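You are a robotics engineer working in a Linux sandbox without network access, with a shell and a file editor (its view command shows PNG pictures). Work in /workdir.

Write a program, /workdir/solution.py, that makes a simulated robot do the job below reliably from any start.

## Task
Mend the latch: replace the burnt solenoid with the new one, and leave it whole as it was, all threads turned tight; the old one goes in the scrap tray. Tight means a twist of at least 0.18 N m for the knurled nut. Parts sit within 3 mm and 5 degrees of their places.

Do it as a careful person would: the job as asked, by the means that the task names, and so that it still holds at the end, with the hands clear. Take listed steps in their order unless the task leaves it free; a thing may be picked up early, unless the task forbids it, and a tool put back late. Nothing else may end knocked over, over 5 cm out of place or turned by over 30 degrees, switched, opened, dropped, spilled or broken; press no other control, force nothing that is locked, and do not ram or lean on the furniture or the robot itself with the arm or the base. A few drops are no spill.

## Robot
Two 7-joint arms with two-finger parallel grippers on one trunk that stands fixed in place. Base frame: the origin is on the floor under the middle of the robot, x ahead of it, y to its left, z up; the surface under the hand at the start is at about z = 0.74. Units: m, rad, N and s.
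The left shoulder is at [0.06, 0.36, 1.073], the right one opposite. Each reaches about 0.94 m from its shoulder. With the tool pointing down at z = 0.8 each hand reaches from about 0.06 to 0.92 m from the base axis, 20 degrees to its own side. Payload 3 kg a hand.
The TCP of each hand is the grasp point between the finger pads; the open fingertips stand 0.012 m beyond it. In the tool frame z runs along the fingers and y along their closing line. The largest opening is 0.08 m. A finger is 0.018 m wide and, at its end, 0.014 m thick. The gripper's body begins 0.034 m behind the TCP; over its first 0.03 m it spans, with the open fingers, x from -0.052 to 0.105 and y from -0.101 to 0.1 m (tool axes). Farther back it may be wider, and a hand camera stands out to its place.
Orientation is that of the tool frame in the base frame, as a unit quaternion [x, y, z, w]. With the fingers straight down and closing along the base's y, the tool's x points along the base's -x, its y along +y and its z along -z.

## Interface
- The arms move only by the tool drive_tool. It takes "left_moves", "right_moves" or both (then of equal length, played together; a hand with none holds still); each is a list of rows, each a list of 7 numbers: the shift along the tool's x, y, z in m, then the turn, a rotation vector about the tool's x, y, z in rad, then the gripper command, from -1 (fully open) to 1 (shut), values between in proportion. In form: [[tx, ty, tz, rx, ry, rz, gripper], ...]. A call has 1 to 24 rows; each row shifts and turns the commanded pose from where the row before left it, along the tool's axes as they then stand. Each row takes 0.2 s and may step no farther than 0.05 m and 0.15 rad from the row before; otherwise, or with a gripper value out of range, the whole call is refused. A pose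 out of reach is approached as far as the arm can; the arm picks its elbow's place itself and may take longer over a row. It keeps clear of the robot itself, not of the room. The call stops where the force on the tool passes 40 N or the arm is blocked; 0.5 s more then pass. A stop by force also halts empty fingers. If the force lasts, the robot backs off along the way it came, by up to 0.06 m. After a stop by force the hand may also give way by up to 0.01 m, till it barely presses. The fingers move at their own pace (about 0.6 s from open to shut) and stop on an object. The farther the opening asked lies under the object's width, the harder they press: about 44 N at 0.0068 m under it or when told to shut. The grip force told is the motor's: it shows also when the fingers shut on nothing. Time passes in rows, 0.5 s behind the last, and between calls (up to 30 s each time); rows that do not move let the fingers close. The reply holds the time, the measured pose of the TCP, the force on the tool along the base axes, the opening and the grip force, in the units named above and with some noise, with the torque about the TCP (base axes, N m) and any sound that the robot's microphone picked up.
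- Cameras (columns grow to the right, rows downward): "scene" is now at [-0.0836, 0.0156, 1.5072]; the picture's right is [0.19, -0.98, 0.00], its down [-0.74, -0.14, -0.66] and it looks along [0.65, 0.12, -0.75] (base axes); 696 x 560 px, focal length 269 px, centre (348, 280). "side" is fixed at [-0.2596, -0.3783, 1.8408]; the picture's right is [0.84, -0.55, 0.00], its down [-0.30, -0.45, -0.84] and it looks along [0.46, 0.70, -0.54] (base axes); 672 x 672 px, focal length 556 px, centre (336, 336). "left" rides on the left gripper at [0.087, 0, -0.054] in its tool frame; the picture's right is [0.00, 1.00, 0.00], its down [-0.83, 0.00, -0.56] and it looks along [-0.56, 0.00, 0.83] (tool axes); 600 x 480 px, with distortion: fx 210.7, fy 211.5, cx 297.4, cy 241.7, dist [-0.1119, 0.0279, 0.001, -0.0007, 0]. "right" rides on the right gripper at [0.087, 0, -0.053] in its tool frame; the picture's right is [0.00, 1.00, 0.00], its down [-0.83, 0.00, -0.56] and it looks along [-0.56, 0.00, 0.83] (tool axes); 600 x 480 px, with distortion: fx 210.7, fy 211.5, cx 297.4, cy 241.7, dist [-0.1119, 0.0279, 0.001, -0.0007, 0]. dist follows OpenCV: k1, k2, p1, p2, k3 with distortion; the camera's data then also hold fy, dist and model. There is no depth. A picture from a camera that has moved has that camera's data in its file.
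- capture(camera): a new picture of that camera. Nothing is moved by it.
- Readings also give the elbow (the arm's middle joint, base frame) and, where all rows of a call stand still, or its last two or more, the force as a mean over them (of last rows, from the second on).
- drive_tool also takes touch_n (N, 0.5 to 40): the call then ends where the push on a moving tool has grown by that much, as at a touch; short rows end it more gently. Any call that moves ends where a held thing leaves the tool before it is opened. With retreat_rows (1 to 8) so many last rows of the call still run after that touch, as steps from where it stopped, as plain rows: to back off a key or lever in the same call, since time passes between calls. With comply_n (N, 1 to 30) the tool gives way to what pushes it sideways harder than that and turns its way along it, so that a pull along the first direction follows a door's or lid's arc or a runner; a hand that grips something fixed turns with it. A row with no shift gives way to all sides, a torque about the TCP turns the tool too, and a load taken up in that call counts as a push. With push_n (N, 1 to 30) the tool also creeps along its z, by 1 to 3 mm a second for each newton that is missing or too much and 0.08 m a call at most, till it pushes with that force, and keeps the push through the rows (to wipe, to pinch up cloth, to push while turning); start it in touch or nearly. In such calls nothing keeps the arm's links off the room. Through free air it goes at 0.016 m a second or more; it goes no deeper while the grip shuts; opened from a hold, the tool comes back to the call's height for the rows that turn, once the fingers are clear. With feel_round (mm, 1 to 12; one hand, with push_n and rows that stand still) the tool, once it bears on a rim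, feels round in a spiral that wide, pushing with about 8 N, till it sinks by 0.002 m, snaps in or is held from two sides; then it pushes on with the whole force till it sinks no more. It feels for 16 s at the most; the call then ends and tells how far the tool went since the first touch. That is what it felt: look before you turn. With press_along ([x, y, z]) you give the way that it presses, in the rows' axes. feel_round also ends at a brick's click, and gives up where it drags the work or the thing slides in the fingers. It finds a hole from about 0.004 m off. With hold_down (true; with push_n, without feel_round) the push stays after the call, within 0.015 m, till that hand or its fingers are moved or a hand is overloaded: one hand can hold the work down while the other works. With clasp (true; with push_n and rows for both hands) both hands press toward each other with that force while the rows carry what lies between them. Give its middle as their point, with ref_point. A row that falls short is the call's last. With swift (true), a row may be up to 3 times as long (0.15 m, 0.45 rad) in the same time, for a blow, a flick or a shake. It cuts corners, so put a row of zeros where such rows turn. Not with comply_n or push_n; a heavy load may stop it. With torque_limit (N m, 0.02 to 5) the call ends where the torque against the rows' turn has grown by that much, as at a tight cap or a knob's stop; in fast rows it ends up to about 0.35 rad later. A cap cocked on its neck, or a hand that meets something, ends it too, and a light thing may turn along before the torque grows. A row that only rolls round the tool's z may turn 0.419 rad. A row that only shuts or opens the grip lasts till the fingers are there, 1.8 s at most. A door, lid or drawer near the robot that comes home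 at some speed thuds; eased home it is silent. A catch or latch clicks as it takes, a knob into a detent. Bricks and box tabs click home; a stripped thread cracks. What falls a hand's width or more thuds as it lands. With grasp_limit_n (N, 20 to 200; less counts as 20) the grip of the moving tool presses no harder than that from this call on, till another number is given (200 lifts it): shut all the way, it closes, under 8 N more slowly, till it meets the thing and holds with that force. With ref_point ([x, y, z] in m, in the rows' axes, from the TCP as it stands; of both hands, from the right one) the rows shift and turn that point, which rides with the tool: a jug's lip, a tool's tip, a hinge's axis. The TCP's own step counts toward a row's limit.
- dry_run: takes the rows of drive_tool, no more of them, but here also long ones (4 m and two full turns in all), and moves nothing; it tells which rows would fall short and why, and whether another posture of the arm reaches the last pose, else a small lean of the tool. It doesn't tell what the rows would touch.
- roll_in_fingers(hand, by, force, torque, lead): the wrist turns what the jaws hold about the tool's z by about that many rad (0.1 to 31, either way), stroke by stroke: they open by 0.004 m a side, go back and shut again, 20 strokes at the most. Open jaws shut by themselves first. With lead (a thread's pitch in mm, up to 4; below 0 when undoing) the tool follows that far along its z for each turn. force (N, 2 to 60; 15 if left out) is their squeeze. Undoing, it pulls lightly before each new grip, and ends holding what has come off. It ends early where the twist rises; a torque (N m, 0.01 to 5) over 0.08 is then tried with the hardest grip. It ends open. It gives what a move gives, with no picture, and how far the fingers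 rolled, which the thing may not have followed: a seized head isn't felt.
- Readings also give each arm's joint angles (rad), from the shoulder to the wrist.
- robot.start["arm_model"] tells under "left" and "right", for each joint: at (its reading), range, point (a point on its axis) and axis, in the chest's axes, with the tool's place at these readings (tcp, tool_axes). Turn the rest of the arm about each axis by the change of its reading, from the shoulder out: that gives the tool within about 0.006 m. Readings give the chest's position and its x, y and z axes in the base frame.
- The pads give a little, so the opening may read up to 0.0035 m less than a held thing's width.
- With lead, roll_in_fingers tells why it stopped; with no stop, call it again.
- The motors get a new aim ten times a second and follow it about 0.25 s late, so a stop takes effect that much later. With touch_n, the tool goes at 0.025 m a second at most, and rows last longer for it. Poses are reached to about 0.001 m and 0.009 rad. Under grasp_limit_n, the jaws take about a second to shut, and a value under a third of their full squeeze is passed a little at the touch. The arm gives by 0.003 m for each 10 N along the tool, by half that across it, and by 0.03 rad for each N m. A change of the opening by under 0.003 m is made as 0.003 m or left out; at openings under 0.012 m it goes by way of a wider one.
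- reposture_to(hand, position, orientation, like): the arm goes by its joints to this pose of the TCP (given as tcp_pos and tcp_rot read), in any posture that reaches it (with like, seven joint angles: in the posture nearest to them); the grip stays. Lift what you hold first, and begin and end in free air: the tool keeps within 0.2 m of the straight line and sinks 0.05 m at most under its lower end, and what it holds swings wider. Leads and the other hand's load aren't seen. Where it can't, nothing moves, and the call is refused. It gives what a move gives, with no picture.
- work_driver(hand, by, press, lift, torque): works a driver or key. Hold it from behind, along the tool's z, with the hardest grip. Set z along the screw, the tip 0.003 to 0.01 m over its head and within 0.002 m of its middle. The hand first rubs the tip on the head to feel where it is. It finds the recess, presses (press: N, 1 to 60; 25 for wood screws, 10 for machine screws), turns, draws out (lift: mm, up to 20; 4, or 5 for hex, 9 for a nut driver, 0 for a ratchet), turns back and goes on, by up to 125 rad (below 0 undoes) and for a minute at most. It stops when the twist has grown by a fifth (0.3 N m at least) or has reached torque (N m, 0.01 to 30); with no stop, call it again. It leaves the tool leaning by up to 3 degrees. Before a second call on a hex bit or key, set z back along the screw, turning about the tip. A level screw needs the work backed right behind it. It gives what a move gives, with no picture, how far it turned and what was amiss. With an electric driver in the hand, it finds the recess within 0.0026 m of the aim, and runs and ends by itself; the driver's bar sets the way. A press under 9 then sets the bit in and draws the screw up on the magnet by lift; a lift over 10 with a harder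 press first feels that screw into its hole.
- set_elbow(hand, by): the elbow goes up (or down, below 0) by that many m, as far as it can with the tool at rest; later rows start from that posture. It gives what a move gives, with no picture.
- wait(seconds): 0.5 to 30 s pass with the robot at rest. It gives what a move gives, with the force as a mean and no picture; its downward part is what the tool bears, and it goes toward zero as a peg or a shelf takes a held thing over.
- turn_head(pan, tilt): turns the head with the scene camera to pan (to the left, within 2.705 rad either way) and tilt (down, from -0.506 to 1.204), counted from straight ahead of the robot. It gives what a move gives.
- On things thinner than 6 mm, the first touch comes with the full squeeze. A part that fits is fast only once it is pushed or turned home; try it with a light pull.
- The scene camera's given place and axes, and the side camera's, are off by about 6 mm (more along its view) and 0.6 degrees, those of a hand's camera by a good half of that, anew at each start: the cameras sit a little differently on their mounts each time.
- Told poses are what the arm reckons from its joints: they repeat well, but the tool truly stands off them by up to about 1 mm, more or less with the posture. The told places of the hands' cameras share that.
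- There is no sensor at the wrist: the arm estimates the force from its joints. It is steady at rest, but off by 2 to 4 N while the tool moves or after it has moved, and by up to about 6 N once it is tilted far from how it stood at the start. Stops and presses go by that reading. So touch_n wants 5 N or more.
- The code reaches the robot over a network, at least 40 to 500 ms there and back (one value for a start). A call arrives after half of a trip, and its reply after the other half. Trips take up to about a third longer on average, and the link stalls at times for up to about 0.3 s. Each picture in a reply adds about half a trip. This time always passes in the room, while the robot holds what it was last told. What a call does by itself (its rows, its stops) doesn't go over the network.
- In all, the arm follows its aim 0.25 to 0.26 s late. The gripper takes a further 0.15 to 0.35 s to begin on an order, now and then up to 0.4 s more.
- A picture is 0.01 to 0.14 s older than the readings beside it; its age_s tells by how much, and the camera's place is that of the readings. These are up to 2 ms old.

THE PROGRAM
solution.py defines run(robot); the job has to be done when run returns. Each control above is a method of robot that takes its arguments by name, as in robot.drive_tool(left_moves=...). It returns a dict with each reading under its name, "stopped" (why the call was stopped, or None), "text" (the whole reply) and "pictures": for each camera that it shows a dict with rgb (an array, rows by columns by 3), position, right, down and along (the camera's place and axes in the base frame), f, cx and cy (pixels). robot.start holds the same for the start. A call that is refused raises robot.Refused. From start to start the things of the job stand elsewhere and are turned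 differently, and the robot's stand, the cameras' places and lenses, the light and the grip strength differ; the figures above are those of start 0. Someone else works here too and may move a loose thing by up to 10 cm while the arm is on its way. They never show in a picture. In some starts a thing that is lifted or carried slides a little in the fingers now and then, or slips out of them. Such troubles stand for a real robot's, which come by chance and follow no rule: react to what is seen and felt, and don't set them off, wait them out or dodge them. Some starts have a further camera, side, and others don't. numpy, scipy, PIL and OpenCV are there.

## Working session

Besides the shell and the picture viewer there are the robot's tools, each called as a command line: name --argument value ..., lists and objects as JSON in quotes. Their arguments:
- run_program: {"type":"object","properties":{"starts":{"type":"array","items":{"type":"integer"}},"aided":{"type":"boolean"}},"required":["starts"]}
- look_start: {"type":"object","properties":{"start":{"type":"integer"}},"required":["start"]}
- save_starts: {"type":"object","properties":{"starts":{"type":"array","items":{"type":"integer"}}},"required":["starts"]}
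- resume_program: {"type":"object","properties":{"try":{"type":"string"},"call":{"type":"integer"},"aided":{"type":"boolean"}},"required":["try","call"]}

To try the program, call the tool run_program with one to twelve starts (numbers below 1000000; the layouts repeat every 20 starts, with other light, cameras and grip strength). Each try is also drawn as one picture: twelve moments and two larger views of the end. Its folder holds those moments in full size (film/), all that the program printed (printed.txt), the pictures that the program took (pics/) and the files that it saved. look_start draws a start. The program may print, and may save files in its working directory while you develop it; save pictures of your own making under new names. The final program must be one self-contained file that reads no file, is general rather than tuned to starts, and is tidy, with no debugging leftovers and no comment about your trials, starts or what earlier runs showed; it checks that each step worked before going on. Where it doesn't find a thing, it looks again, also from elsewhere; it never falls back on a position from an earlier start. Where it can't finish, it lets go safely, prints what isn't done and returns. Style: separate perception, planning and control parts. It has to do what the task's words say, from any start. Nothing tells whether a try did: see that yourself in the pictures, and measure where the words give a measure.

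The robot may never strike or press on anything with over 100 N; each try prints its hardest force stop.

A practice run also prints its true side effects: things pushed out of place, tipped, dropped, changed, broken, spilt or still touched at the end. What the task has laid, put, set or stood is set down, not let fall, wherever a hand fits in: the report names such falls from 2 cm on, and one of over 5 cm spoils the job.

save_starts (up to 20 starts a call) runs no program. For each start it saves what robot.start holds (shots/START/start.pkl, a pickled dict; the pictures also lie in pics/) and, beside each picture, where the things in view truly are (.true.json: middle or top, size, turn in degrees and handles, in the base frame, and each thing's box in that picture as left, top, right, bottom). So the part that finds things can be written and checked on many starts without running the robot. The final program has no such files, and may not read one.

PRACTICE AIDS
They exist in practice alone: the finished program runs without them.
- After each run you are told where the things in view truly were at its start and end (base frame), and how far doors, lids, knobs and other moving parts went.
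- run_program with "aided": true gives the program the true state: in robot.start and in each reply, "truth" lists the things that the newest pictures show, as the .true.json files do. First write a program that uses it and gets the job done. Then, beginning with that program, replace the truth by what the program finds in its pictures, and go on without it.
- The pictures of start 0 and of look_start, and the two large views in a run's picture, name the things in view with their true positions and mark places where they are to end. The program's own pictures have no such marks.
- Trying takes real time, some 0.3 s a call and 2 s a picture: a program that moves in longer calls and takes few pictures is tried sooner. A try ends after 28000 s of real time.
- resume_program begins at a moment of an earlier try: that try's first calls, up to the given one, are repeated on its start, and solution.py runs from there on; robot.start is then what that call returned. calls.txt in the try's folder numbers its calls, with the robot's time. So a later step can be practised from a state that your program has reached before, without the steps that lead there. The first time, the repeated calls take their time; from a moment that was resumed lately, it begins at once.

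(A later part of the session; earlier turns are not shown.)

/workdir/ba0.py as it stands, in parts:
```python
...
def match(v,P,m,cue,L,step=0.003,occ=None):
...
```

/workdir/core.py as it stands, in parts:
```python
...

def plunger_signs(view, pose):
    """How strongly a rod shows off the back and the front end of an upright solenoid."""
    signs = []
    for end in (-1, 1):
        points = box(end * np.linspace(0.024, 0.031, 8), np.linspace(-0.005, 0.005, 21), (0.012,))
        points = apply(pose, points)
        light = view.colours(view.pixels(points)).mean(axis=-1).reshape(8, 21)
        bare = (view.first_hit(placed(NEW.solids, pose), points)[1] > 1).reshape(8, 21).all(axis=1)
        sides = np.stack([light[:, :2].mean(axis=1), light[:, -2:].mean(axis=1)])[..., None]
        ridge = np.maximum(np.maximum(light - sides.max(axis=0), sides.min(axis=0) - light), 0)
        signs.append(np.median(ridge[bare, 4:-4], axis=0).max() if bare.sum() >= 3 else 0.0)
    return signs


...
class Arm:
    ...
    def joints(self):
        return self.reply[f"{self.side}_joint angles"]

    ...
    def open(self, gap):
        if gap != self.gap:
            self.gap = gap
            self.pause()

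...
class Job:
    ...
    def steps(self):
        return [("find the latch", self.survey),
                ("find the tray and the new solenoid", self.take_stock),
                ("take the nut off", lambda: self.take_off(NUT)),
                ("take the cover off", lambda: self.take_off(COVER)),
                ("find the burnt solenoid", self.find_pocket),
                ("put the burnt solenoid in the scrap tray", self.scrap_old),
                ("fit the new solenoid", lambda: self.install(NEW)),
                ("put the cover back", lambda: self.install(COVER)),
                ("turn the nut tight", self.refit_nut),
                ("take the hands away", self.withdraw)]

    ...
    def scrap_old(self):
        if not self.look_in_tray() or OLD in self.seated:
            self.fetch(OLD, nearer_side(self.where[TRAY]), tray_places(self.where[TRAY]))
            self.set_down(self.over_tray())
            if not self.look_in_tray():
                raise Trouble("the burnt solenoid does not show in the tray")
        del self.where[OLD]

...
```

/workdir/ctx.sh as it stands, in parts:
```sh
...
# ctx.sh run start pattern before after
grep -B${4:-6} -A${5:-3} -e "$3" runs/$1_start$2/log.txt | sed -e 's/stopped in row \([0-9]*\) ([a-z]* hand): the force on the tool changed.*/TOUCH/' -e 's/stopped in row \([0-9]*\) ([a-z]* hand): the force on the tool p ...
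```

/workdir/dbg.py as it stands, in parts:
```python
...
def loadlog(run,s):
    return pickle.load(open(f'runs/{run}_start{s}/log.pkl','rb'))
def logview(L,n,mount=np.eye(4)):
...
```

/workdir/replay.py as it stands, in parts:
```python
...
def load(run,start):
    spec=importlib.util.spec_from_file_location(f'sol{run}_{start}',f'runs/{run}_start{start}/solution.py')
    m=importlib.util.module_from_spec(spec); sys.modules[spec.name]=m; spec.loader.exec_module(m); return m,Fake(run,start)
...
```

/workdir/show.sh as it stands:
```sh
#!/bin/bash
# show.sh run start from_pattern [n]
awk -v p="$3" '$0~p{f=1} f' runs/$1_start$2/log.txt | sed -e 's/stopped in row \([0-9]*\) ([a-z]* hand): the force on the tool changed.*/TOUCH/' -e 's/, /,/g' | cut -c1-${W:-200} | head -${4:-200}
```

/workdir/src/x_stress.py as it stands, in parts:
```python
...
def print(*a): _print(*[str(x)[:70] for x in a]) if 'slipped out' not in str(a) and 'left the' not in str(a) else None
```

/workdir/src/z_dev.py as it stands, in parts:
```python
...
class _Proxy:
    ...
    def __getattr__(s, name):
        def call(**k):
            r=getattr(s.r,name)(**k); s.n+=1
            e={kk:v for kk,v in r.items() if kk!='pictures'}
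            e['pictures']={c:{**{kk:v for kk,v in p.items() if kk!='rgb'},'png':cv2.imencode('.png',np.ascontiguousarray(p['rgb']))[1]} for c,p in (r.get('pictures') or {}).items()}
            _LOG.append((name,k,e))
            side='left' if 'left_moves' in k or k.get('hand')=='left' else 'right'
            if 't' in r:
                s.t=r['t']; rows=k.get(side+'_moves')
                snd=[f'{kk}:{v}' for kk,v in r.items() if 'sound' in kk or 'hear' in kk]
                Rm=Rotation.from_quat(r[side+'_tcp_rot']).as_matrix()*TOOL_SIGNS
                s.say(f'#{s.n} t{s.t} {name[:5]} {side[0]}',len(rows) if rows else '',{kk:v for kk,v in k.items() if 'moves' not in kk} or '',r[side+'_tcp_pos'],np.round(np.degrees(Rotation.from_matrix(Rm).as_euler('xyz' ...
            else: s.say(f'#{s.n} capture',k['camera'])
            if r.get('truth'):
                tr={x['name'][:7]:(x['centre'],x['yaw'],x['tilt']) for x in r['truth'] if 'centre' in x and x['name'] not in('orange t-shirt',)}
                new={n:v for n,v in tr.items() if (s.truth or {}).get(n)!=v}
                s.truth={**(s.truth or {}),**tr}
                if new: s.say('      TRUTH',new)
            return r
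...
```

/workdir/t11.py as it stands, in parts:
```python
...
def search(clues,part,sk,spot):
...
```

run_program --starts '[100,101,102,103,104,105]' --aided true

```text
start 100: the program ran to its end; ended at 1167 s after 590 calls; force stops 0; side effects: none; picture: runs/026_start100/film.png
truly, at the start (base frame, m): solenoid middle [0.657, 0.021, 0.752], turned -125.0 degrees; latch cover middle [0.548, 0.051, 0.769], turned -90.0 degrees; knurled nut middle [0.548, 0.051, 0.793], turned -90.0 degrees; scrap tray top [0.577, 0.231, 0.744], turned -4.0 degrees; scrap tray middle [0.577, 0.231, 0.752], turned -4.0 degrees; orange t-shirt middle [0.547, -0.456, 0.763], its own corners (two of the hem, then the upper outer ends) [[0.458, -0.476, 0.742], [0.528, -0.535, 0.755], [0.602, -0.544, 0.751], [0.512, -0.355, 0.741]], the middle of its top edge [0.654, -0.489, 0.754], 24% lying open; leaflet middle [0.946, -0.013, 0.873], turned -91.0 degrees
truly, at the end (base frame, m): solenoid middle [0.548, 0.019, 0.765], turned -90.0 degrees; latch cover middle [0.548, 0.052, 0.769], turned -90.0 degrees; knurled nut middle [0.548, 0.051, 0.793], turned 124.0 degrees; burnt solenoid middle [0.573, 0.239, 0.756], turned -59.0 degrees; scrap tray top [0.577, 0.231, 0.744], turned -4.0 degrees; orange t-shirt middle [0.547, -0.456, 0.763], its own corners (two of the hem, then the upper outer ends) [[0.458, -0.476, 0.742], [0.528, -0.535, 0.755], [0.602, -0.544, 0.751], [0.512, -0.355, 0.741]], the middle of its top edge [0.654, -0.489, 0.754], 24% lying open; scrap tray middle [0.577, 0.231, 0.752], turned -4.0 degrees
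the cover has been moved; trying again
The latch is mended, and the burnt solenoid lies in the scrap tray.

start 101: the program ran to its end; ended at 911 s after 486 calls; force stops 0; side effects: none; picture: runs/026_start101/film.png
truly, at the start (base frame, m): solenoid middle [0.485, -0.136, 0.752], turned 149.0 degrees; latch cover middle [0.398, -0.099, 0.769], turned -90.0 degrees; knurled nut middle [0.398, -0.099, 0.793], turned -90.0 degrees; scrap tray top [0.302, -0.103, 0.744], turned -80.0 degrees; leaflet middle [0.755, -0.195, 0.873], turned -102.0 degrees; orange t-shirt middle [0.397, -0.606, 0.763], its own corners (two of the hem, then the upper outer ends) [[0.308, -0.626, 0.742], [0.378, -0.685, 0.755], [0.452, -0.694, 0.751], [0.362, -0.505, 0.741]], the middle of its top edge [0.504, -0.639, 0.754], 24% lying open; scrap tray middle [0.302, -0.103, 0.752], turned -80.0 degrees
truly, at the end (base frame, m): solenoid middle [0.398, -0.131, 0.765], turned -90.0 degrees; latch cover middle [0.398, -0.098, 0.769], turned -90.0 degrees; knurled nut middle [0.449, -0.202, 0.75], turned -171.0 degrees; burnt solenoid middle [0.292, -0.1, 0.756], turned -25.0 degrees; scrap tray top [0.3, -0.102, 0.744], turned -80.0 degrees; scrap tray middle [0.3, -0.102, 0.752], turned -80.0 degrees; leaflet middle [0.755, -0.195, 0.873], turned -102.0 degrees; orange t-shirt middle [0.397, -0.606, 0.763], its own corners (two of the hem, then the upper outer ends) [[0.308, -0.626, 0.742], [0.378, -0.685, 0.755], [0.452, -0.694, 0.751], [0.362, -0.505, 0.741]], the middle of its top edge [0.504, -0.639, 0.754], 24% lying open
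the right hand did not arrive (it fell short); trying again
the right hand did not arrive (it fell short); trying again
the right hand did not arrive (it fell short); trying again
the right hand did not arrive (it fell short); trying again
the right hand did not arrive (it fell short); trying again
the right hand did not arrive (it fell short); giving up
Stopped: the right hand did not arrive (it fell short). Not done: turn

start 102: the program ran to its end; ended at 1429 s after 661 calls; force stops 0; side effects: none; picture: runs/026_start102/film.png
truly, at the start (base frame, m): solenoid middle [0.468, -0.105, 0.752], turned 164.0 degrees; latch cover middle [0.398, 0.051, 0.769], turned -90.0 degrees; knurled nut middle [0.398, 0.051, 0.793], turned -90.0 degrees; scrap tray top [0.377, 0.203, 0.744], turned 14.0 degrees; leaflet middle [0.678, -0.055, 0.873], turned -71.0 degrees; scrap tray middle [0.377, 0.203, 0.752], turned 14.0 degrees; orange t-shirt middle [0.397, -0.456, 0.763], its own corners (two of the hem, then the upper outer ends) [[0.308, -0.476, 0.742], [0.378, -0.535, 0.755], [0.452, -0.544, 0.751], [0.362, -0.355, 0.741]], the middle of its top edge [0.504, -0.489, 0.754], 24% lying open
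truly, at the end (base frame, m): solenoid middle [0.398, 0.019, 0.765], turned -90.0 degrees; latch cover middle [0.398, 0.051, 0.769], turned -90.0 degrees; knurled nut middle [0.398, 0.051, 0.793], turned 136.0 degrees; burnt solenoid middle [0.382, 0.2, 0.77], turned -147.0 degrees; scrap tray top [0.377, 0.203, 0.744], turned 14.0 degrees; orange t-shirt middle [0.397, -0.456, 0.763], its own corners (two of the hem, then the upper outer ends) [[0.308, -0.476, 0.742], [0.378, -0.535, 0.755], [0.452, -0.544, 0.751], [0.362, -0.355, 0.741]], the middle of its top edge [0.504, -0.489, 0.754], 24% lying open; scrap tray middle [0.377, 0.203, 0.752], turned 14.0 degrees
the right hand did not arrive (stopped in row 6 (right hand): the forc
the tray does not stay in its place; trying again
The latch is mended, and the burnt solenoid lies in the scrap tray.

start 103: the program ran to its end; ended at 953 s after 445 calls; force stops 0; side effects: none; picture: runs/026_start103/film.png
truly, at the start (base frame, m): solenoid middle [0.387, -0.186, 0.752], turned 102.0 degrees; latch cover middle [0.398, 0.051, 0.769], turned -90.0 degrees; knurled nut middle [0.398, 0.051, 0.793], turned -90.0 degrees; scrap tray top [0.522, 0.1, 0.744], turned 23.0 degrees; orange t-shirt middle [0.397, -0.456, 0.763], its own corners (two of the hem, then the upper outer ends) [[0.308, -0.476, 0.742], [0.378, -0.535, 0.755], [0.452, -0.544, 0.751], [0.362, -0.355, 0.741]], the middle of its top edge [0.504, -0.489, 0.754], 24% lying open; leaflet middle [0.804, 0.018, 0.873], turned -95.0 degrees; scrap tray middle [0.522, 0.1, 0.752], turned 23.0 degrees
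truly, at the end (base frame, m): solenoid middle [0.398, 0.019, 0.765], turned -90.0 degrees; latch cover middle [0.398, 0.051, 0.769], turned -90.0 degrees; knurled nut middle [0.398, 0.051, 0.793], turned -78.0 degrees; burnt solenoid middle [0.522, 0.112, 0.756], turned -102.0 degrees; scrap tray top [0.523, 0.1, 0.744], turned 23.0 degrees; orange t-shirt middle [0.397, -0.456, 0.763], its own corners (two of the hem, then the upper outer ends) [[0.308, -0.476, 0.742], [0.378, -0.535, 0.755], [0.452, -0.544, 0.751], [0.362, -0.355, 0.741]], the middle of its top edge [0.504, -0.489, 0.754], 24% lying open
The latch is mended, and the burnt solenoid lies in the scrap tray.

start 104: the program ran to its end; ended at 733 s after 337 calls; force stops 0; side effects: none; picture: runs/026_start104/film.png
truly, at the start (base frame, m): solenoid middle [0.595, -0.216, 0.752], turned -165.0 degrees; latch cover middle [0.498, 0.001, 0.769], turned -90.0 degrees; knurled nut middle [0.498, 0.001, 0.793], turned -90.0 degrees; scrap tray top [0.508, 0.159, 0.744], turned -6.0 degrees; scrap tray middle [0.508, 0.159, 0.752], turned -6.0 degrees; leaflet middle [0.774, 0.021, 0.873], turned -80.0 degrees; orange t-shirt middle [0.497, -0.506, 0.763], its own corners (two of the hem, then the upper outer ends) [[0.408, -0.526, 0.742], [0.478, -0.585, 0.755], [0.552, -0.594, 0.751], [0.462, -0.405, 0.741]], the middle of its top edge [0.604, -0.539, 0.754], 24% lying open
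truly, at the end (base frame, m): solenoid middle [0.498, -0.031, 0.765], turned -91.0 degrees; latch cover middle [0.498, 0.001, 0.769], turned -90.0 degrees; knurled nut middle [0.439, -0.275, 0.753], turned 133.0 degrees; burnt solenoid middle [0.505, 0.165, 0.756], turned -61.0 degrees; scrap tray top [0.508, 0.159, 0.744], turned -6.0 degrees; orange t-shirt middle [0.497, -0.506, 0.763], its own corners (two of the hem, then the upper outer ends) [[0.408, -0.526, 0.742], [0.478, -0.585, 0.755], [0.552, -0.594, 0.751], [0.462, -0.405, 0.741]], the middle of its top edge [0.604, -0.539, 0.754], 24% lying open; scrap tray middle [0.508, 0.159, 0.752], turned -6.0 degrees; leaflet middle [0.782, 0.022, 0.873], turned -80.0 degrees
the hand met something on its way to the nut; trying again
the hand met something on its way to the nut; trying again
the right hand did not arrive (stopped in row 3 (right hand): the forc
the left hand did not arrive (it fell short); trying again
the left hand did not arrive (it fell short); trying again
the left hand did not arrive (it fell short); trying again
the left hand did not arrive (it fell short); trying again
the left hand did not arrive (it fell short); trying again
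the left hand did not arrive (it fell short); trying again
the left hand did not arrive (it fell short); trying again
the left hand did not arrive (it fell short); giving up
Stopped: the left hand did not arrive (it fell short). Not done: turn

start 105: the program ran to its end; ended at 1136 s after 594 calls; force stops 0; side effects: none; picture: runs/026_start105/film.png
truly, at the start (base frame, m): solenoid middle [0.408, -0.209, 0.752], turned 124.0 degrees; latch cover middle [0.398, -0.049, 0.769], turned -90.0 degrees; knurled nut middle [0.398, -0.049, 0.793], turned -90.0 degrees; scrap tray top [0.429, 0.112, 0.744], turned 18.0 degrees; scrap tray middle [0.429, 0.112, 0.752], turned 18.0 degrees; orange t-shirt middle [0.397, -0.556, 0.763], its own corners (two of the hem, then the upper outer ends) [[0.308, -0.576, 0.742], [0.378, -0.635, 0.755], [0.452, -0.644, 0.751], [0.362, -0.455, 0.741]], the middle of its top edge [0.504, -0.589, 0.754], 24% lying open; leaflet middle [0.77, -0.099, 0.873], turned -74.0 degrees
truly, at the end (base frame, m): solenoid middle [0.398, -0.081, 0.765], turned -90.0 degrees; latch cover middle [0.398, -0.049, 0.769], turned -90.0 degrees; knurled nut middle [0.398, -0.049, 0.793], turned -110.0 degrees; burnt solenoid middle [0.421, 0.118, 0.756], turned -37.0 degrees; scrap tray top [0.429, 0.112, 0.744], turned 18.0 degrees; orange t-shirt middle [0.397, -0.556, 0.763], its own corners (two of the hem, then the upper outer ends) [[0.308, -0.576, 0.742], [0.378, -0.635, 0.755], [0.452, -0.644, 0.751], [0.362, -0.455, 0.741]], the middle of its top edge [0.504, -0.589, 0.754], 24% lying open; scrap tray middle [0.429, 0.112, 0.752], turned 18.0 degrees
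the new solenoid does not go into its place; trying again
The latch is mended, and the burnt solenoid lies in the scrap tray.
```

```bash
cd /workdir && W=175 ./show.sh 026 101 '>> refit_nut' 400 | grep -v 'fitted\|rough_pose\|spots\|capture\|  fit \|colour_share' | sed -e 's/ drive//' -e 's/ F \[.*\] Tz [-0-9.]*//' | grep -v ' r 5  ' | head -120
```

```text
>> refit_nut
>> locate nut
#355 t666.5 set_e r  {'hand': 'right','by': 0.2} [0.488,-0.0393,0.8204] [-0.4,0.3,-143.2] o 0.0797 0.1  
     find nut [488.4,-39.5,740.0][0.0,0.0,160.1]
     sits False
>> pick nut
     proper_grasp right [0.0,0.0,-14.5][0.0,0.0,-60.0] w0.026 g0.042 True rest [0.0,0.0,0.0][0.0,0.0,0.0]
#356 t671.3 r 1  [0.4876,-0.0394,0.82] [-0.3,0.2,-143.0] o 0.0415 0.0  
#357 t672.6 r 3  [0.4883,-0.0392,0.7842] [-0.3,0.2,-139.5] o 0.0415 0.0  
#359 t674.0 r 2  [0.4888,-0.0394,0.7831] [0.1,0.1,-140.1] o 0.0415 0.0  
#360 t675.1 r 2  [0.4887,-0.0395,0.7829] [0.1,0.1,-140.1] o 0.0415 0.0  
#361 t677.8 r 10 {'touch_n': 8.0} [0.4883,-0.0395,0.7531] [0.1,-0.0,-139.6] o 0.0415 0.0  
#362 t679.6 r 1 {'grasp_limit_n': 50} [0.4883,-0.0397,0.7532] [0.1,0.1,-139.6] o 0.0248 38.7  
      TRUTH {'knurled': ([0.49,-0.04,0.748],158.0,1)}
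#363 t680.7 r 2  [0.4882,-0.0394,0.7634] [0.1,-0.0,-139.6] o 0.0248 38.7  
      TRUTH {'knurled': ([0.489,-0.04,0.758],158.0,1)}
>> catch_thread
>> insert
#364 t684.0 r 13  [0.4256,-0.0814,0.816] [-0.1,-0.1,-141.1] o 0.0248 39.1  
      TRUTH {'knurled': ([0.427,-0.082,0.811],156.0,1)}
INJECT nut [ 19. -28.  70.]
#365 t685.6 r 1  [0.4257,-0.0814,0.816] [-0.1,-0.1,-141.6] o 0.0338 0.0  
      TRUTH {'knurled': ([0.477,-0.062,0.748],95.0,180)}
#366 t686.9 r 1 {'grasp_limit_n': 50} [0.4256,-0.0814,0.816] [-0.1,-0.1,-141.6] o 0.0 30.2  
!! insert the nut has slipped out
!! catch_thread the nut has slipped out
!! refit_nut the nut has slipped out
>> let_go
#368 t688.1 r 1  [0.4256,-0.0814,0.816] [-0.1,-0.1,-141.6] o 0.0 30.3  
#369 t689.5 r 1  [0.4256,-0.0814,0.816] [-0.1,-0.1,-141.6] o 0.0121 0.0  
#370 t690.8 r 3  [0.4244,-0.0823,0.8489] [-0.1,-0.1,-141.6] o 0.0121 0.1  
>> refit_nut
>> locate nut
#371 t692.3 r 1  [0.4249,-0.0822,0.8489] [-0.1,-0.1,-141.6] o 0.08 0.2  
#372 t693.4 r 2  [0.4249,-0.0824,0.8797] [-0.1,-0.1,-142.6] o 0.08 0.0  
     find nut [476.8,-62.7,756.0][-180.0,0.0,-163.5]
#380 t704.8 r 3  [0.4763,-0.0635,0.8416] [-0.3,-0.0,-54.2] o 0.08 0.1  
#388 t712.7 set_e r  {'hand': 'right','by': 0.2} [0.4765,-0.0633,0.8419] [-0.0,-0.1,-144.3] o 0.08 0.0  
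     find nut [476.5,-62.5,756.0][180.0,0.0,122.1]
     sits False
>> pick nut
     righting_grasp right [-1.4,0.0,-3.5][130.0,-0.0,90.0] w0.026 g0.04 False rest [-6.9,0.0,15.1][100.0,-0.0,90.0]
#389 t717.9 r 1  [0.4764,-0.0633,0.8418] [0.1,-0.0,-144.3] o 0.04 0.1  
#390 t721.8 r 16  [0.4773,-0.063,0.8109] [0.1,26.7,117.8] o 0.04 0.1  
#391 t725.7 r 16  [0.4793,-0.0617,0.7847] [-0.2,49.9,32.1] o 0.04 0.0  
#392 t726.8 r 2  [0.4794,-0.0604,0.786] [-0.2,49.9,32.1] o 0.04 0.0  
#393 t727.9 r 2  [0.4795,-0.0605,0.7858] [0.5,50.2,32.1] o 0.04 0.0  
#394 t730.6 r 10 {'touch_n': 8.0} [0.4798,-0.0606,0.7569] [0.5,50.3,32.2] o 0.04 0.0  
#395 t731.9 r 1 {'grasp_limit_n': 50} [0.4798,-0.0606,0.7569] [0.5,50.3,32.2] o 0.0245 38.4  
      TRUTH {'knurled': ([0.477,-0.063,0.748],95.0,180)}
#396 t733.0 r 2  [0.4798,-0.0605,0.7667] [0.5,50.3,32.2] o 0.0245 39.0  
      TRUTH {'knurled': ([0.477,-0.063,0.758],95.0,180)}
     parking_place [472.4,-361.1,755.1][100.0,-0.0,-180.0]
>> set_down
#397 t747.1 r 20 {'touch_n': 15.0} [0.4718,-0.362,0.7685] [0.3,-30.3,89.7] o 0.0242 38.8  
      TRUTH {'knurled': ([0.472,-0.355,0.763],176.0,99)}
#398 t748.9 r 11 {'touch_n': 8.0} [0.4714,-0.3618,0.7597] [0.3,-30.3,89.7] o 0.0242 39.3  TOUCH
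      TRUTH {'knurled': ([0.471,-0.355,0.754],176.0,99)}
#399 t750.1 r 1  [0.4714,-0.3618,0.7597] [0.3,-30.3,89.7] o 0.04 0.0  
      TRUTH {'knurled': ([0.464,-0.356,0.752],180.0,90)}
#400 t751.2 r 2  [0.4716,-0.3619,0.7972] [0.4,-30.1,89.6] o 0.04 0.1  
      TRUTH {'knurled': ([0.466,-0.356,0.753],180.0,90)}
>> locate nut
#401 t752.5 r 1  [0.4716,-0.3617,0.7971] [0.3,-30.2,89.6] o 0.08 0.1  
#402 t756.7 r 17  [0.4721,-0.3531,0.8251] [-0.2,-0.1,-179.1] o 0.08 0.0  
     find nut [466.0,-364.2,752.5][-90.9,-90.0,0.0]
     sits False
>> pick nut
     righting_grasp right [-8.7,-0.0,-18.3][-0.0,-40.0,180.0] w0.026 g0.04 False rest [-1.2,0.0,0.6][0.0,-5.0,-180.0]
#410 t768.1 r 1  [0.4722,-0.3534,0.8247] [-0.3,0.2,-89.2] o 0.04 0.1  
#411 t771.9 r 15  [0.4688,-0.3486,0.8094] [0.3,26.2,3.1] o 0.04 0.1  
#412 t775.6 r 15  [0.466,-0.3437,0.7946] [0.3,49.8,89.2] o 0.04 0.2  
#413 t776.6 r 2  [0.4668,-0.3454,0.7952] [0.3,49.8,89.2] o 0.04 0.0  
#414 t777.7 r 2  [0.4658,-0.3441,0.7956] [-0.4,50.0,89.1] o 0.04 0.1  
#415 t781.0 r 13 {'touch_n': 8.0} [0.4661,-0.3447,0.7573] [-0.4,50.0,89.1] o 0.04 0.1  
#416 t782.3 r 1 {'grasp_limit_n': 50} [0.4661,-0.3447,0.7571] [-0.2,50.6,89.3] o 0.0245 39.2  
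#417 t783.6 r 3  [0.4657,-0.3447,0.7681] [-0.1,50.5,89.1] o 0.0245 38.7  
      TRUTH {'knurled': ([0.466,-0.356,0.764],180.0,90)}
     parking_place [472.4,-340.4,740.6][-0.0,-5.0,-90.0]
>> set_down
#418 t787.9 r 13 {'touch_n': 15.0} [0.4727,-0.3448,0.7709] [-0.5,-34.7,90.5] o 0.0245 39.0  
      TRUTH {'knurled': ([0.473,-0.342,0.76],176.0,5)}
#419 t789.8 r 11 {'touch_n': 8.0} [0.4727,-0.3443,0.76] [-0.4,-34.8,90.6] o 0.0239 38.8  TOUCH
      TRUTH {'knurled': ([0.473,-0.342,0.748],167.0,4)}
#420 t791.1 r 1  [0.4727,-0.3443,0.76] [-0.4,-34.8,90.6] o 0.04 0.1  
      TRUTH {'knurled': ([0.473,-0.342,0.748],167.0,0)}
#421 t792.2 r 2  [0.4725,-0.344,0.7877] [-0.6,-34.7,90.7] o 0.04 0.0  
>> locate nut
#422 t793.5 r 1  [0.4723,-0.3443,0.7875] [-0.4,-34.8,90.6] o 0.08 0.0  
#423 t797.8 r 18  [0.4727,-0.3398,0.8202] [0.2,0.2,-176.9] o 0.08 0.1  
     find nut [472.7,-342.4,740.0][0.0,0.0,175.8]
     sits False
>> pick nut
     proper_grasp right [0.0,0.0,-14.5][0.0,0.0,0.0] w0.026 g0.042 True rest [0.0,0.0,0.0][0.0,0.0,0.0]
#431 t809.0 r 1  [0.4725,-0.3405,0.8192] [0.1,-0.2,-87.0] o 0.0418 0.0  
#432 t813.4 r 18  [0.4731,-0.3418,0.8] [0.1,0.1,56.5] o 0.0418 0.0  
#433 t817.5 r 17  [0.4727,-0.3436,0.7831] [0.2,0.0,176.0] o 0.0418 0.0  
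#435 t819.0 r 2  [0.473,-0.3427,0.7832] [0.2,0.0,176.0] o 0.0418 0.0  
#436 t820.1 r 2  [0.473,-0.3427,0.7832] [-0.3,-0.0,175.5] o 0.0418 0.0  
#437 t822.8 r 10 {'touch_n': 8.0} [0.4724,-0.3416,0.7544] [-0.3,-0.0,175.5] o 0.0418 0.0  
#438 t824.6 r 1 {'grasp_limit_n': 50} [0.4724,-0.3417,0.7544] [-0.3,-0.0,175.5] o 0.0245 38.9  
      TRUTH {'knurled': ([0.473,-0.343,0.748],167.0,0)}
#439 t825.7 r 2  [0.4723,-0.342,0.7642] [-0.3,0.1,175.5] o 0.0245 38.8  
      TRUTH {'knurled': ([0.473,-0.343,0.758],167.0,0)}
>> catch_thread
>> insert
#440 t830.6 r 21  [0.4273,-0.1944,0.8054] [-0.2,0.2,-159.1] o 0.0245 39.1  
      TRUTH {'knurled': ([0.428,-0.195,0.799],-167.0,0)}
INJECT nut [-96. -30.  59.]
#441 t831.9 r 1  [0.4273,-0.1945,0.8053] [-0.2,0.2,-159.3] o 0.0344 0.1  
      TRUTH {'knurled': ([0.428,-0.195,0.758],-168.0,0)}
#442 t833.2 r 1 {'grasp_limit_n': 50} [0.4273,-0.1945,0.8053] [-0.2,0.2,-159.3] o 0.0 27.1  
!! insert the nut has slipped out
!! catch_thread the nut has slipped out
!! refit_nut the nut has slipped out
>> let_go
#444 t834.4 r 1  [0.4273,-0.1945,0.8053] [-0.2,0.2,-159.3] o 0.0 26.0  
#445 t835.7 r 1  [0.4273,-0.1945,0.8053] [-0.2,0.0,-159.3] o 0.0121 0.0  
#446 t837.2 r 4  [0.4274,-0.1941,0.8502] [-0.2,0.3,-159.6] o 0.0121 0.1  
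>> refit_nut
```

```bash
cd /workdir && cat > lv.py <<'EOF'
# lv.py run start from_call to_call [v]   compact log; v: also moves with joints
import sys,re,pickle,numpy as np
run,s,a,b=sys.argv[1],sys.argv[2],int(sys.argv[3]),int(sys.argv[4]); v=sys.argv[5] if len(sys.argv)>5 else ''
J=pickle.load(open(f'runs/{run}_start{s}/log.pkl','rb'))[1] if 'j' in v else None
n=0
for l in open(f'runs/{run}_start{s}/log.txt'):
    l=l.rstrip()
    m=re.match(r'#(\d+)',l)
    if m: n=int(m.group(1))
    if not a<=n<=b: continue
    if m:
        if 'capture' in l: continue
        why=re.search(r'stopped in row.*',l); w=''
        if why:
            t=why.group(0); w='TOUCH' if 'changed' in t else 'FORCE' if 'passed its' in t else 'SLIP' if 'left the tool' in t else 'TORQUE' if 'torque grew' in t else t[:70]
        if not v and not w and 'grasp_limit' not in l: continue
        l=re.sub(r'stopped in row.*','',l); l=re.sub(r' t[\d.]+','',l,1); l=l.replace('drive ','').replace(', ',',')
        if 'f' not in v: l=re.sub(r'F \[.*\] Tz [-0-9.]*','',l)
        l=re.sub(r"\{'touch_n': ([\d.]+)\}",r'T\1',l); l=re.sub(r"\{'grasp_limit_n': (\d+)\}",r'G',l); l=re.sub(r"\{'hand.*?\}",'',l)
        if J:
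            e=J[n-1]; side='left' if 'left_moves' in e[1] or e[1].get('hand')=='left' else 'right'
            l+=' '+str(np.round(e[2][side+'_joint angles'],1).tolist()).replace(', ',',')+' '+' '.join(f'{k}:{x}' for k,x in e[2].items() if 'reach' in k or 'short' in k)[:110]
        print(re.sub(' +',' ',l+' '+w)); continue
    k=l.split()[0] if l.split() else ''
    if k in('fitted','rough_pose','spots','fit','colour_share','plunger_signs','twist') and 'p' not in v: continue
    if k=='sits' or (k=='>>' and not v and l.split()[1] not in ('pick','insert','set_down','over_tray')): continue
    if k=='!!' and l.split()[1] not in('take_off','scrap_old','install','refit_nut','survey','find_pocket','withdraw'): continue
    if k=='TRUTH' and not v: continue
    print(re.sub(' +',' ',l.replace(', ',',').replace('.0,',',').replace('.0]',']'))[:150])
EOF
python3 lv.py 026 101 447 490 j
```

```text
#447 r 1 [0.4275,-0.1941,0.8501] [-0.2,0.3,-159.6] o 0.0797 0.2 [-1.2,0.6,1.4,2.6,-1.1,0.7,-2.3] 
#448 r 2 [0.4278,-0.1944,0.8704] [-0.2,0.3,-156.2] o 0.0797 0.0 [-1.2,0.6,1.5,2.6,-1.0,0.8,-2.4] 
#450 r 5 [0.4271,-0.1943,0.8704] [-0.5,-0.2,113.8] o 0.0797 0.0 [-1.2,0.3,1.5,2.7,-0.6,0.5,-1.1] 
#452 r 5 [0.4279,-0.1939,0.8705] [0.1,-0.2,23.8] o 0.0797 0.1 [-1.4,0.1,1.7,2.7,-0.2,0.4,0.1] 
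#454 r 5 [0.4282,-0.1941,0.87] [0.2,-0.0,-66.2] o 0.0797 0.1 [-1.5,0.0,1.9,2.7,-0.1,0.4,1.6] 
#456 set_e r [0.4281,-0.1941,0.87] [0.2,-0.0,-65.9] o 0.0797 0.0 [-1.5,0.0,1.9,2.7,-0.1,0.4,1.6] right hand out of reach, approached as far as the arm can:row 1 
 find nut [432.9,-195.2,752.3][-0,-30,1.4]
>> pick nut
 righting_grasp right [-4.6,-0,-16.7][-10.3,-17.2,-148.4] w0.026 g0.04 False rest [0,0,0][0,0,-150]
#457 r 1 [0.4281,-0.1941,0.87] [0.2,-0.0,-65.9] o 0.0397 0.0 [-1.5,0.0,1.9,2.7,-0.1,0.4,1.6] 
#458 r 16 [0.4246,-0.1988,0.8355] [-7.9,3.2,51.0] o 0.0397 0.1 [-1.7,-0.2,2.2,2.7,-0.1,0.3,-0.4] 
#459 r 15 [0.4219,-0.2042,0.8045] [-14.8,6.3,152.9] o 0.0397 0.1 [-2.7,-0.3,2.8,2.7,-1.1,-0.3,-1.4] 
#460 r 2 [0.4219,-0.2041,0.8035] [-14.7,6.3,153.3] o 0.0397 0.2 [-2.7,-0.3,2.8,2.7,-1.1,-0.3,-1.4] 
#461 r 2 [0.4208,-0.2048,0.8035] [-14.3,6.4,153.4] o 0.0397 0.2 [-2.7,-0.3,2.8,2.7,-1.1,-0.3,-1.4] 
#462 r 13 T8.0 [0.425,-0.1962,0.7679] [-14.2,6.2,153.4] o 0.0397 0.1 [-2.3,-0.5,2.5,2.7,-1.1,-0.4,-1.3] 
#463 r 1 G [0.425,-0.1962,0.768] [-14.3,6.5,153.4] o 0.026 39.4 [-2.3,-0.5,2.5,2.7,-1.1,-0.4,-1.3] 
 TRUTH {'knurled': ([0.428,-0.196,0.758],-167,1)}
#464 r 7 [0.4252,-0.1957,0.8013] [-14.6,6.5,153.3] o 0.026 39.0 [-2.4,-0.4,2.5,2.6,-1.4,-0.4,-1.1] 
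 TRUTH {'knurled': ([0.428,-0.195,0.791],-167,1)}
 parking_place [472.4,-204.2,740][0,0,-15]
>> set_down
#465 r 7 T15.0 [0.4518,-0.2015,0.7813] [-6.1,-8.3,143.6] o 0.026 39.2 [-2.7,-0.6,2.8,2.1,-2.5,-0.6,0.3] right hand out of reach, approached as far as the arm can:row 5 (row 5: joint 3, 6 at its end (1 is at the sho 
 TRUTH {'knurled': ([0.451,-0.201,0.771],-176,17)}
!! refit_nut the right hand did not arrive (it fell short)
>> let_go
#466 r 1 [0.4517,-0.2013,0.7815] [-6.1,-8.3,143.6] o 0.026 39.2 [-2.7,-0.6,2.8,2.1,-2.5,-0.6,0.3] 
 TRUTH {'knurled': ([0.451,-0.201,0.771],-175,17)}
#467 r 4 [0.4502,-0.2023,0.7906] [-6.7,-8.1,143.7] o 0.026 39.5 [-2.7,-0.6,2.8,2.1,-2.5,-0.6,0.3] right hand out of reach, approached as far as the arm can:row 3 (row 3: joint 3, 6 at its end (1 is at the sho 
 TRUTH {'knurled': ([0.45,-0.202,0.781],-175,16)}
 in_fingers same
 parking_place [472.4,-204.2,740][0,0,-15]
>> set_down
#469 r 3 T15.0 [0.4503,-0.2032,0.7892] [-6.8,-8.1,143.2] o 0.026 39.3 [-2.7,-0.6,2.8,2.1,-2.4,-0.6,0.3] right hand out of reach, approached as far as the arm can:row 1 (row 1: joint 3, 6 at its end (1 is at the sho 
 TRUTH {'knurled': ([0.45,-0.203,0.779],-176,16)}
#470 r 4 [0.4488,-0.2037,0.7981] [-6.8,-8.1,143.2] o 0.026 39.1 [-2.7,-0.6,2.9,2.1,-2.5,-0.6,0.3] right hand out of reach, approached as far as the arm can:row 3 (row 3: joint 3, 6 at its end (1 is at the sho 
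 TRUTH {'knurled': ([0.449,-0.203,0.788],-176,16)}
 in_fingers same
 parking_place [472.4,-204.2,740][0,0,-15]
>> set_down
#472 r 3 T15.0 [0.4485,-0.2043,0.7966] [-6.7,-8.1,142.7] o 0.026 39.0 [-2.7,-0.6,2.9,2.1,-2.5,-0.6,0.3] right hand out of reach, approached as far as the arm can:row 1 (row 1: joint 3, 6 at its end (1 is at the sho 
 TRUTH {'knurled': ([0.448,-0.204,0.786],-176,16)}
#473 r 19 T8.0 [0.4491,-0.2033,0.7593] [-6.7,-8.1,142.7] o 0.0254 39.0 [-2.6,-0.7,2.7,2.1,-2.2,-0.6,0.0] TOUCH
 TRUTH {'knurled': ([0.449,-0.203,0.75],-171,22)}
#474 r 1 [0.4492,-0.2033,0.7593] [-6.7,-8.1,142.7] o 0.0372 0.0 [-2.6,-0.7,2.7,2.1,-2.2,-0.6,0.0] 
 TRUTH {'knurled': ([0.449,-0.202,0.75],-171,24)}
#475 r 8 [0.4477,-0.203,0.8043] [-6.9,-7.6,142.6] o 0.0372 0.1 [-2.7,-0.6,2.9,2.1,-2.5,-0.6,0.3] right hand out of reach, approached as far as the arm can:row 5 (row 5: joint 3, 6 at its end (1 is at the sho 
>> refit_nut
>> locate nut
#476 r 1 [0.4477,-0.203,0.8042] [-6.9,-7.6,142.6] o 0.08 0.0 [-2.7,-0.6,2.9,2.1,-2.5,-0.6,0.3] 
#477 r 10 [0.4456,-0.2045,0.7988] [-5.7,-5.8,152.4] o 0.08 0.0 [-2.7,-0.6,2.8,2.1,-2.6,-0.6,0.2] right hand out of reach, approached as far as the arm can:row 2 (row 2: joint 3, 6 at its end (1 is at the sho 
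!! refit_nut the right hand did not arrive (it fell short)
>> let_go
#478 r 5 [0.4435,-0.2055,0.8081] [-5.8,-5.3,152.4] o 0.08 0.0 [-2.6,-0.6,2.8,2.1,-2.6,-0.6,0.2] right hand out of reach, approached as far as the arm can:row 2 (row 2: joint 3, 6 at its end (1 is at the sho 
>> refit_nut
>> locate nut
#479 r 9 [0.4507,-0.2032,0.7816] [-0.3,0.5,-158.7] o 0.08 0.2 [-2.5,-0.6,2.7,2.1,-2.6,-0.5,-0.5] 
 TRUTH {'latch c': ([0.398,-0.099,0.769],-90,0)}
!! refit_nut the right hand did not arrive (it fell short)
>> let_go
#480 r 6 [0.4475,-0.2037,0.8248] [0.2,0.9,-158.3] o 0.08 0.0 [-2.5,-0.5,2.8,2.1,-2.9,-0.6,-0.3] right hand out of reach, approached as far as the arm can:row 5 (row 5: joint 3, 5, 6 at its end (1 is at the 
>> refit_nut
>> locate nut
#481 r 2 [0.4472,-0.2035,0.7975] [0.3,0.5,-157.6] o 0.08 0.0 [-2.5,-0.6,2.8,2.1,-2.8,-0.5,-0.4] 
 TRUTH {'latch c': ([0.398,-0.098,0.769],-90,0)}
!! refit_nut the right hand did not arrive (it fell short)
>> let_go
#482 r 5 [0.446,-0.2044,0.8268] [0.4,1.3,-157.5] o 0.08 0.0 [-2.5,-0.5,2.8,2.1,-2.9,-0.6,-0.3] right hand out of reach, approached as far as the arm can:row 4 (row 4: joint 5, 6 at its end (1 is at the sho 
 TRUTH {'latch c': ([0.398,-0.099,0.769],-90,0)}
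>> refit_nut
>> locate nut
#483 r 2 [0.4495,-0.2038,0.7977] [0.1,0.6,-157.9] o 0.08 0.0 [-2.5,-0.6,2.8,2.1,-2.7,-0.5,-0.4] 
!! refit_nut the right hand did not arrive (it fell short)
>> let_go
#484 r 5 [0.4488,-0.2037,0.8233] [0.0,0.8,-158.0] o 0.08 0.1 [-2.5,-0.5,2.8,2.1,-2.8,-0.6,-0.3] right hand out of reach, approached as far as the arm can:row 3 (row 3: joint 3, 5, 6 at its end (1 is at the 
>> refit_nut
>> locate nut
#485 r 2 [0.4496,-0.2034,0.7965] [-0.3,0.1,-158.4] o 0.0797 0.1 [-2.5,-0.6,2.8,2.1,-2.7,-0.6,-0.4] 
 TRUTH {'latch c': ([0.398,-0.098,0.77],-90,2)}
!! refit_nut the right hand did not arrive (it fell short)
>> let_go
#486 r 5 [0.4477,-0.203,0.8248] [-0.1,0.8,-158.4] o 0.08 0.1 [-2.5,-0.5,2.8,2.1,-2.8,-0.6,-0.3] right hand out of reach, approached as far as the arm can:row 4 (row 4: joint 3, 5, 6 at its end (1 is at the 
 TRUTH {'latch c': ([0.398,-0.098,0.769],-90,0)}/workdir/lv.py:17: DeprecationWarning: 'count' is passed as positional argument
  l=re.sub(r'stopped in row.*','',l); l=re.sub(r' t[\d.]+','',l,1); l=l.replace('drive ','').replace(', ',',')
```

```bash
cd /workdir && sed -i "s/'',l,1); l=l.replace('drive/'',l,count=1); l=l.replace('drive/" lv.py; grep -n 'INJECT\|>> refit' runs/026_start104/log.txt | head -20; python3 lv.py 026 104 255 340 | head -50
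```

```text
108:INJECT nut [ -0. -19.  70.]
149:INJECT nut [  6. -28.  70.]
306:INJECT cover [-142.    0.   37.]
444:INJECT new solenoid [-65.  -4.  43.]
546:>> refit_nut
594:>> refit_nut
602:>> refit_nut
610:>> refit_nut
618:>> refit_nut
626:>> refit_nut
633:>> refit_nut
640:>> refit_nut
 find new solenoid [498.1,-37,753.4][0.6,0.2,-90.3]
 find cover [497.9,-173.1,740][0,0,-160.2]
>> pick cover
 proper_grasp right [0,0,-18][0,0,0] w0.052 g0.08 True rest [0,0,0][0,0,0]
#276 r 1 G [0.4984,-0.173,0.7577] [-0.2,0.0,19.5] o 0.0516 32.9 
>> insert
 in_fingers same
#283 r 18 T8.0 [0.4985,0.0011,0.7706] [0.0,0.2,90.3] o 0.0516 32.9 TOUCH
 find cover [498.2,1.6,752.5][-0.1,0,90.4]
 find nut [443.6,-261.7,752.5][43.5,-90,0]
>> pick nut
 righting_grasp left [-8.7,-0,-18.3][-0,-40,180] w0.026 g0.04 False rest [-1.2,0,0.6][0,-5,-180]
#311 l 1 G [0.4295,-0.2735,0.7572] [0.4,50.1,-136.1] o 0.0241 32.9 
 parking_place [469.1,-283,740.6][-0,-5,45]
>> set_down
!! refit_nut the left hand did not arrive (it fell short)
#317 l 24 T8.0 [0.4366,-0.2769,0.7608] [0.1,33.5,-136.0] o 0.0241 32.6 TOUCH
!! refit_nut the left hand did not arrive (it fell short)
!! refit_nut the left hand did not arrive (it fell short)
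!! refit_nut the left hand did not arrive (it fell short)
!! refit_nut the left hand did not arrive (it fell short)
!! refit_nut the left hand did not arrive (it fell short)
!! refit_nut the left hand did not arrive (it fell short)
!! refit_nut the left hand did not arrive (it fell short)
```

```bash
cd /workdir && python3 lv.py 026 104 304 320 j | cut -c1-250; echo; python3 lv.py 026 104 70 135 | cut -c1-160; grep -n "leaflet" runs/026_start104/log.txt | cut -c1-150 | head
```

```text
#304 r 12 [0.361,-0.4001,1.0799] [0.1,-0.1,-0.2] o 0.0798 0.0 [-0.5,-0.9,0.3,2.7,0.3,1.2,-0.4] 
#305 repos r [0.3614,-0.4,1.0797] [0.1,-0.1,-0.2] o 0.0798 0.1 [0.2,-0.8,-0.3,2.7,-0.2,1.2,0.1] 
#306 l 13 [0.397,0.0344,0.9245] [0.0,27.2,-73.7] o 0.04 0.1 [0.7,0.2,0.1,2.2,-0.2,1.2,-0.3] 
#307 l 13 [0.4305,-0.2746,0.7939] [-0.3,50.0,-136.8] o 0.04 0.1 [1.2,1.4,0.1,0.7,-0.8,1.6,-1.0] 
#308 l 2 [0.4298,-0.2753,0.7952] [-0.1,49.9,-136.6] o 0.04 0.1 [1.2,1.4,0.1,0.7,-0.8,1.6,-1.0] 
#309 l 2 [0.4292,-0.2754,0.7952] [0.2,50.3,-136.2] o 0.04 0.1 [1.2,1.4,0.0,0.7,-0.8,1.6,-0.9] 
#310 l 13 T8.0 [0.4295,-0.2734,0.757] [0.4,50.1,-136.1] o 0.04 0.1 [1.3,1.5,-0.3,0.5,-0.5,1.6,-1.0] 
#311 l 1 G [0.4295,-0.2735,0.7572] [0.4,50.1,-136.1] o 0.0241 32.9 [1.3,1.5,-0.3,0.5,-0.5,1.6,-1.0] 
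 TRUTH {'knurled': ([0.437,-0.266,0.752],133,90)}
#312 l 13 [0.4289,-0.2749,0.8185] [0.4,50.1,-136.1] o 0.0241 33.8 [1.3,1.3,-0.2,0.8,-0.6,1.5,-1.0] 
 TRUTH {'knurled': ([0.437,-0.268,0.814],133,90)}
 parking_place [469.1,-283,740.6][-0,-5,45]
>> set_down
#313 l 11 T15.0 [0.437,-0.2762,0.8094] [0.1,33.4,-136.1] o 0.0241 33.3 [1.2,1.1,-0.1,1.0,-0.4,1.3,-1.0] left hand out of reach, approached as far as the arm can:row 3 (row 3: the arm would meet the other arm; short 
 TRUTH {'knurled': ([0.443,-0.271,0.802],117,73)}
!! refit_nut the left hand did not arrive (it fell short)
>> let_go
#314 l 1 [0.4372,-0.2761,0.8093] [0.1,33.5,-136.0] o 0.0241 33.1 [1.2,1.1,-0.1,1.0,-0.4,1.3,-1.0] 
 TRUTH {'knurled': ([0.443,-0.271,0.802],117,74)}
#315 l 4 [0.4371,-0.2761,0.8119] [0.1,33.5,-136.0] o 0.0241 33.6 [1.2,1.1,-0.1,1.0,-0.4,1.3,-1.0] left hand out of reach, approached as far as the arm can:row 2 (row 2: the arm would meet the other arm; short 
 TRUTH {'knurled': ([0.443,-0.27,0.804],117,74)}
#316 l 4 [0.4371,-0.2761,0.8118] [0.1,33.5,-136.0] o 0.0241 32.7 [1.2,1.1,-0.1,1.0,-0.4,1.3,-1.0] left hand out of reach, approached as far as the arm can:row 1 (row 1: the arm would meet the other arm; short 
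#317 l 24 T8.0 [0.4366,-0.2769,0.7608] [0.1,33.5,-136.0] o 0.0241 32.6 [1.2,1.2,-0.1,0.9,-0.4,1.2,-1.0] TOUCH
 TRUTH {'knurled': ([0.443,-0.271,0.753],117,74)}
#318 l 1 [0.4366,-0.2768,0.7607] [0.1,33.5,-136.0] o 0.036 0.0 [1.2,1.2,-0.1,0.9,-0.4,1.2,-1.0] 
 TRUTH {'knurled': ([0.439,-0.275,0.753],133,90)}
#319 l 8 [0.4363,-0.2768,0.8116] [0.1,33.5,-136.0] o 0.036 0.0 [1.2,1.1,-0.1,1.0,-0.5,1.3,-1.0] left hand out of reach, approached as far as the arm can:row 5 (row 5: the arm would meet the other arm; short 
>> refit_nut
>> locate nut
#320 l 22 [0.4362,-0.2769,0.812] [0.1,33.5,-136.0] o 0.036 0.1 [1.2,1.1,-0.1,1.0,-0.5,1.3,-1.0] left hand out of reach, approached as far as the arm can:row 1 (row 1: the arm would meet the other arm; short 
!! refit_nut the left hand did not arrive (it fell short)
>> let_go

#71 r 1 G [0.5168,0.0019,0.8145] [-0.1,0.0,-150.3] o 0.0 24.0 
!! take_off the nut has slipped out
 find nut [516.2,2,784.1][0,-1,-33.8]
>> pick nut
 righting_grasp right [0,0,-17.5][0,0,0] w0.026 g0.04 False rest [0,0,0][0,0,0]
#88 r 1 G [0.5161,0.0024,0.8013] [0.0,-0.8,-33.9] o 0.0241 32.0 
 parking_place [573.2,31.2,740][0,0,0]
>> set_down
INJECT nut [ 6. -28. 70.]
#92 r 1 G [0.5267,0.0075,0.8191] [-0.0,-0.8,-27.7] o 0.0 24.3 
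!! take_off the nut has slipped out
 find nut [663.1,8.6,756][180,0,176.3]
 find nut [662.5,8,756][180,0,10.7]
>> pick nut
 righting_grasp left [-1.4,-0,-3.5][149.2,41.6,138.1] w0.026 g0.04 False rest [-6.9,0,15.1][109.4,58.5,106.7]
#128 l 10 T8.0 [0.6596,0.0042,0.7642] [0.4,50.3,-139.2] o 0.04 0.2 TOUCH
!! take_off the hand met something on its way to the nut
6:      TRUTH {'leaflet': ([0.774, 0.021, 0.873], -80.0, 0)}
214:      TRUTH {'leaflet': ([0.778, 0.018, 0.873], -80.0, 0)}
238:      TRUTH {'leaflet': ([0.779, 0.018, 0.873], -80.0, 0)}
247:      TRUTH {'leaflet': ([0.781, 0.022, 0.873], -80.0, 0)}
277:      TRUTH {'knurled': ([0.663, 0.007, 0.748], -167.0, 179), 'leaflet': ([0.782, 0.022, 0.873], -80.0, 0)}
```

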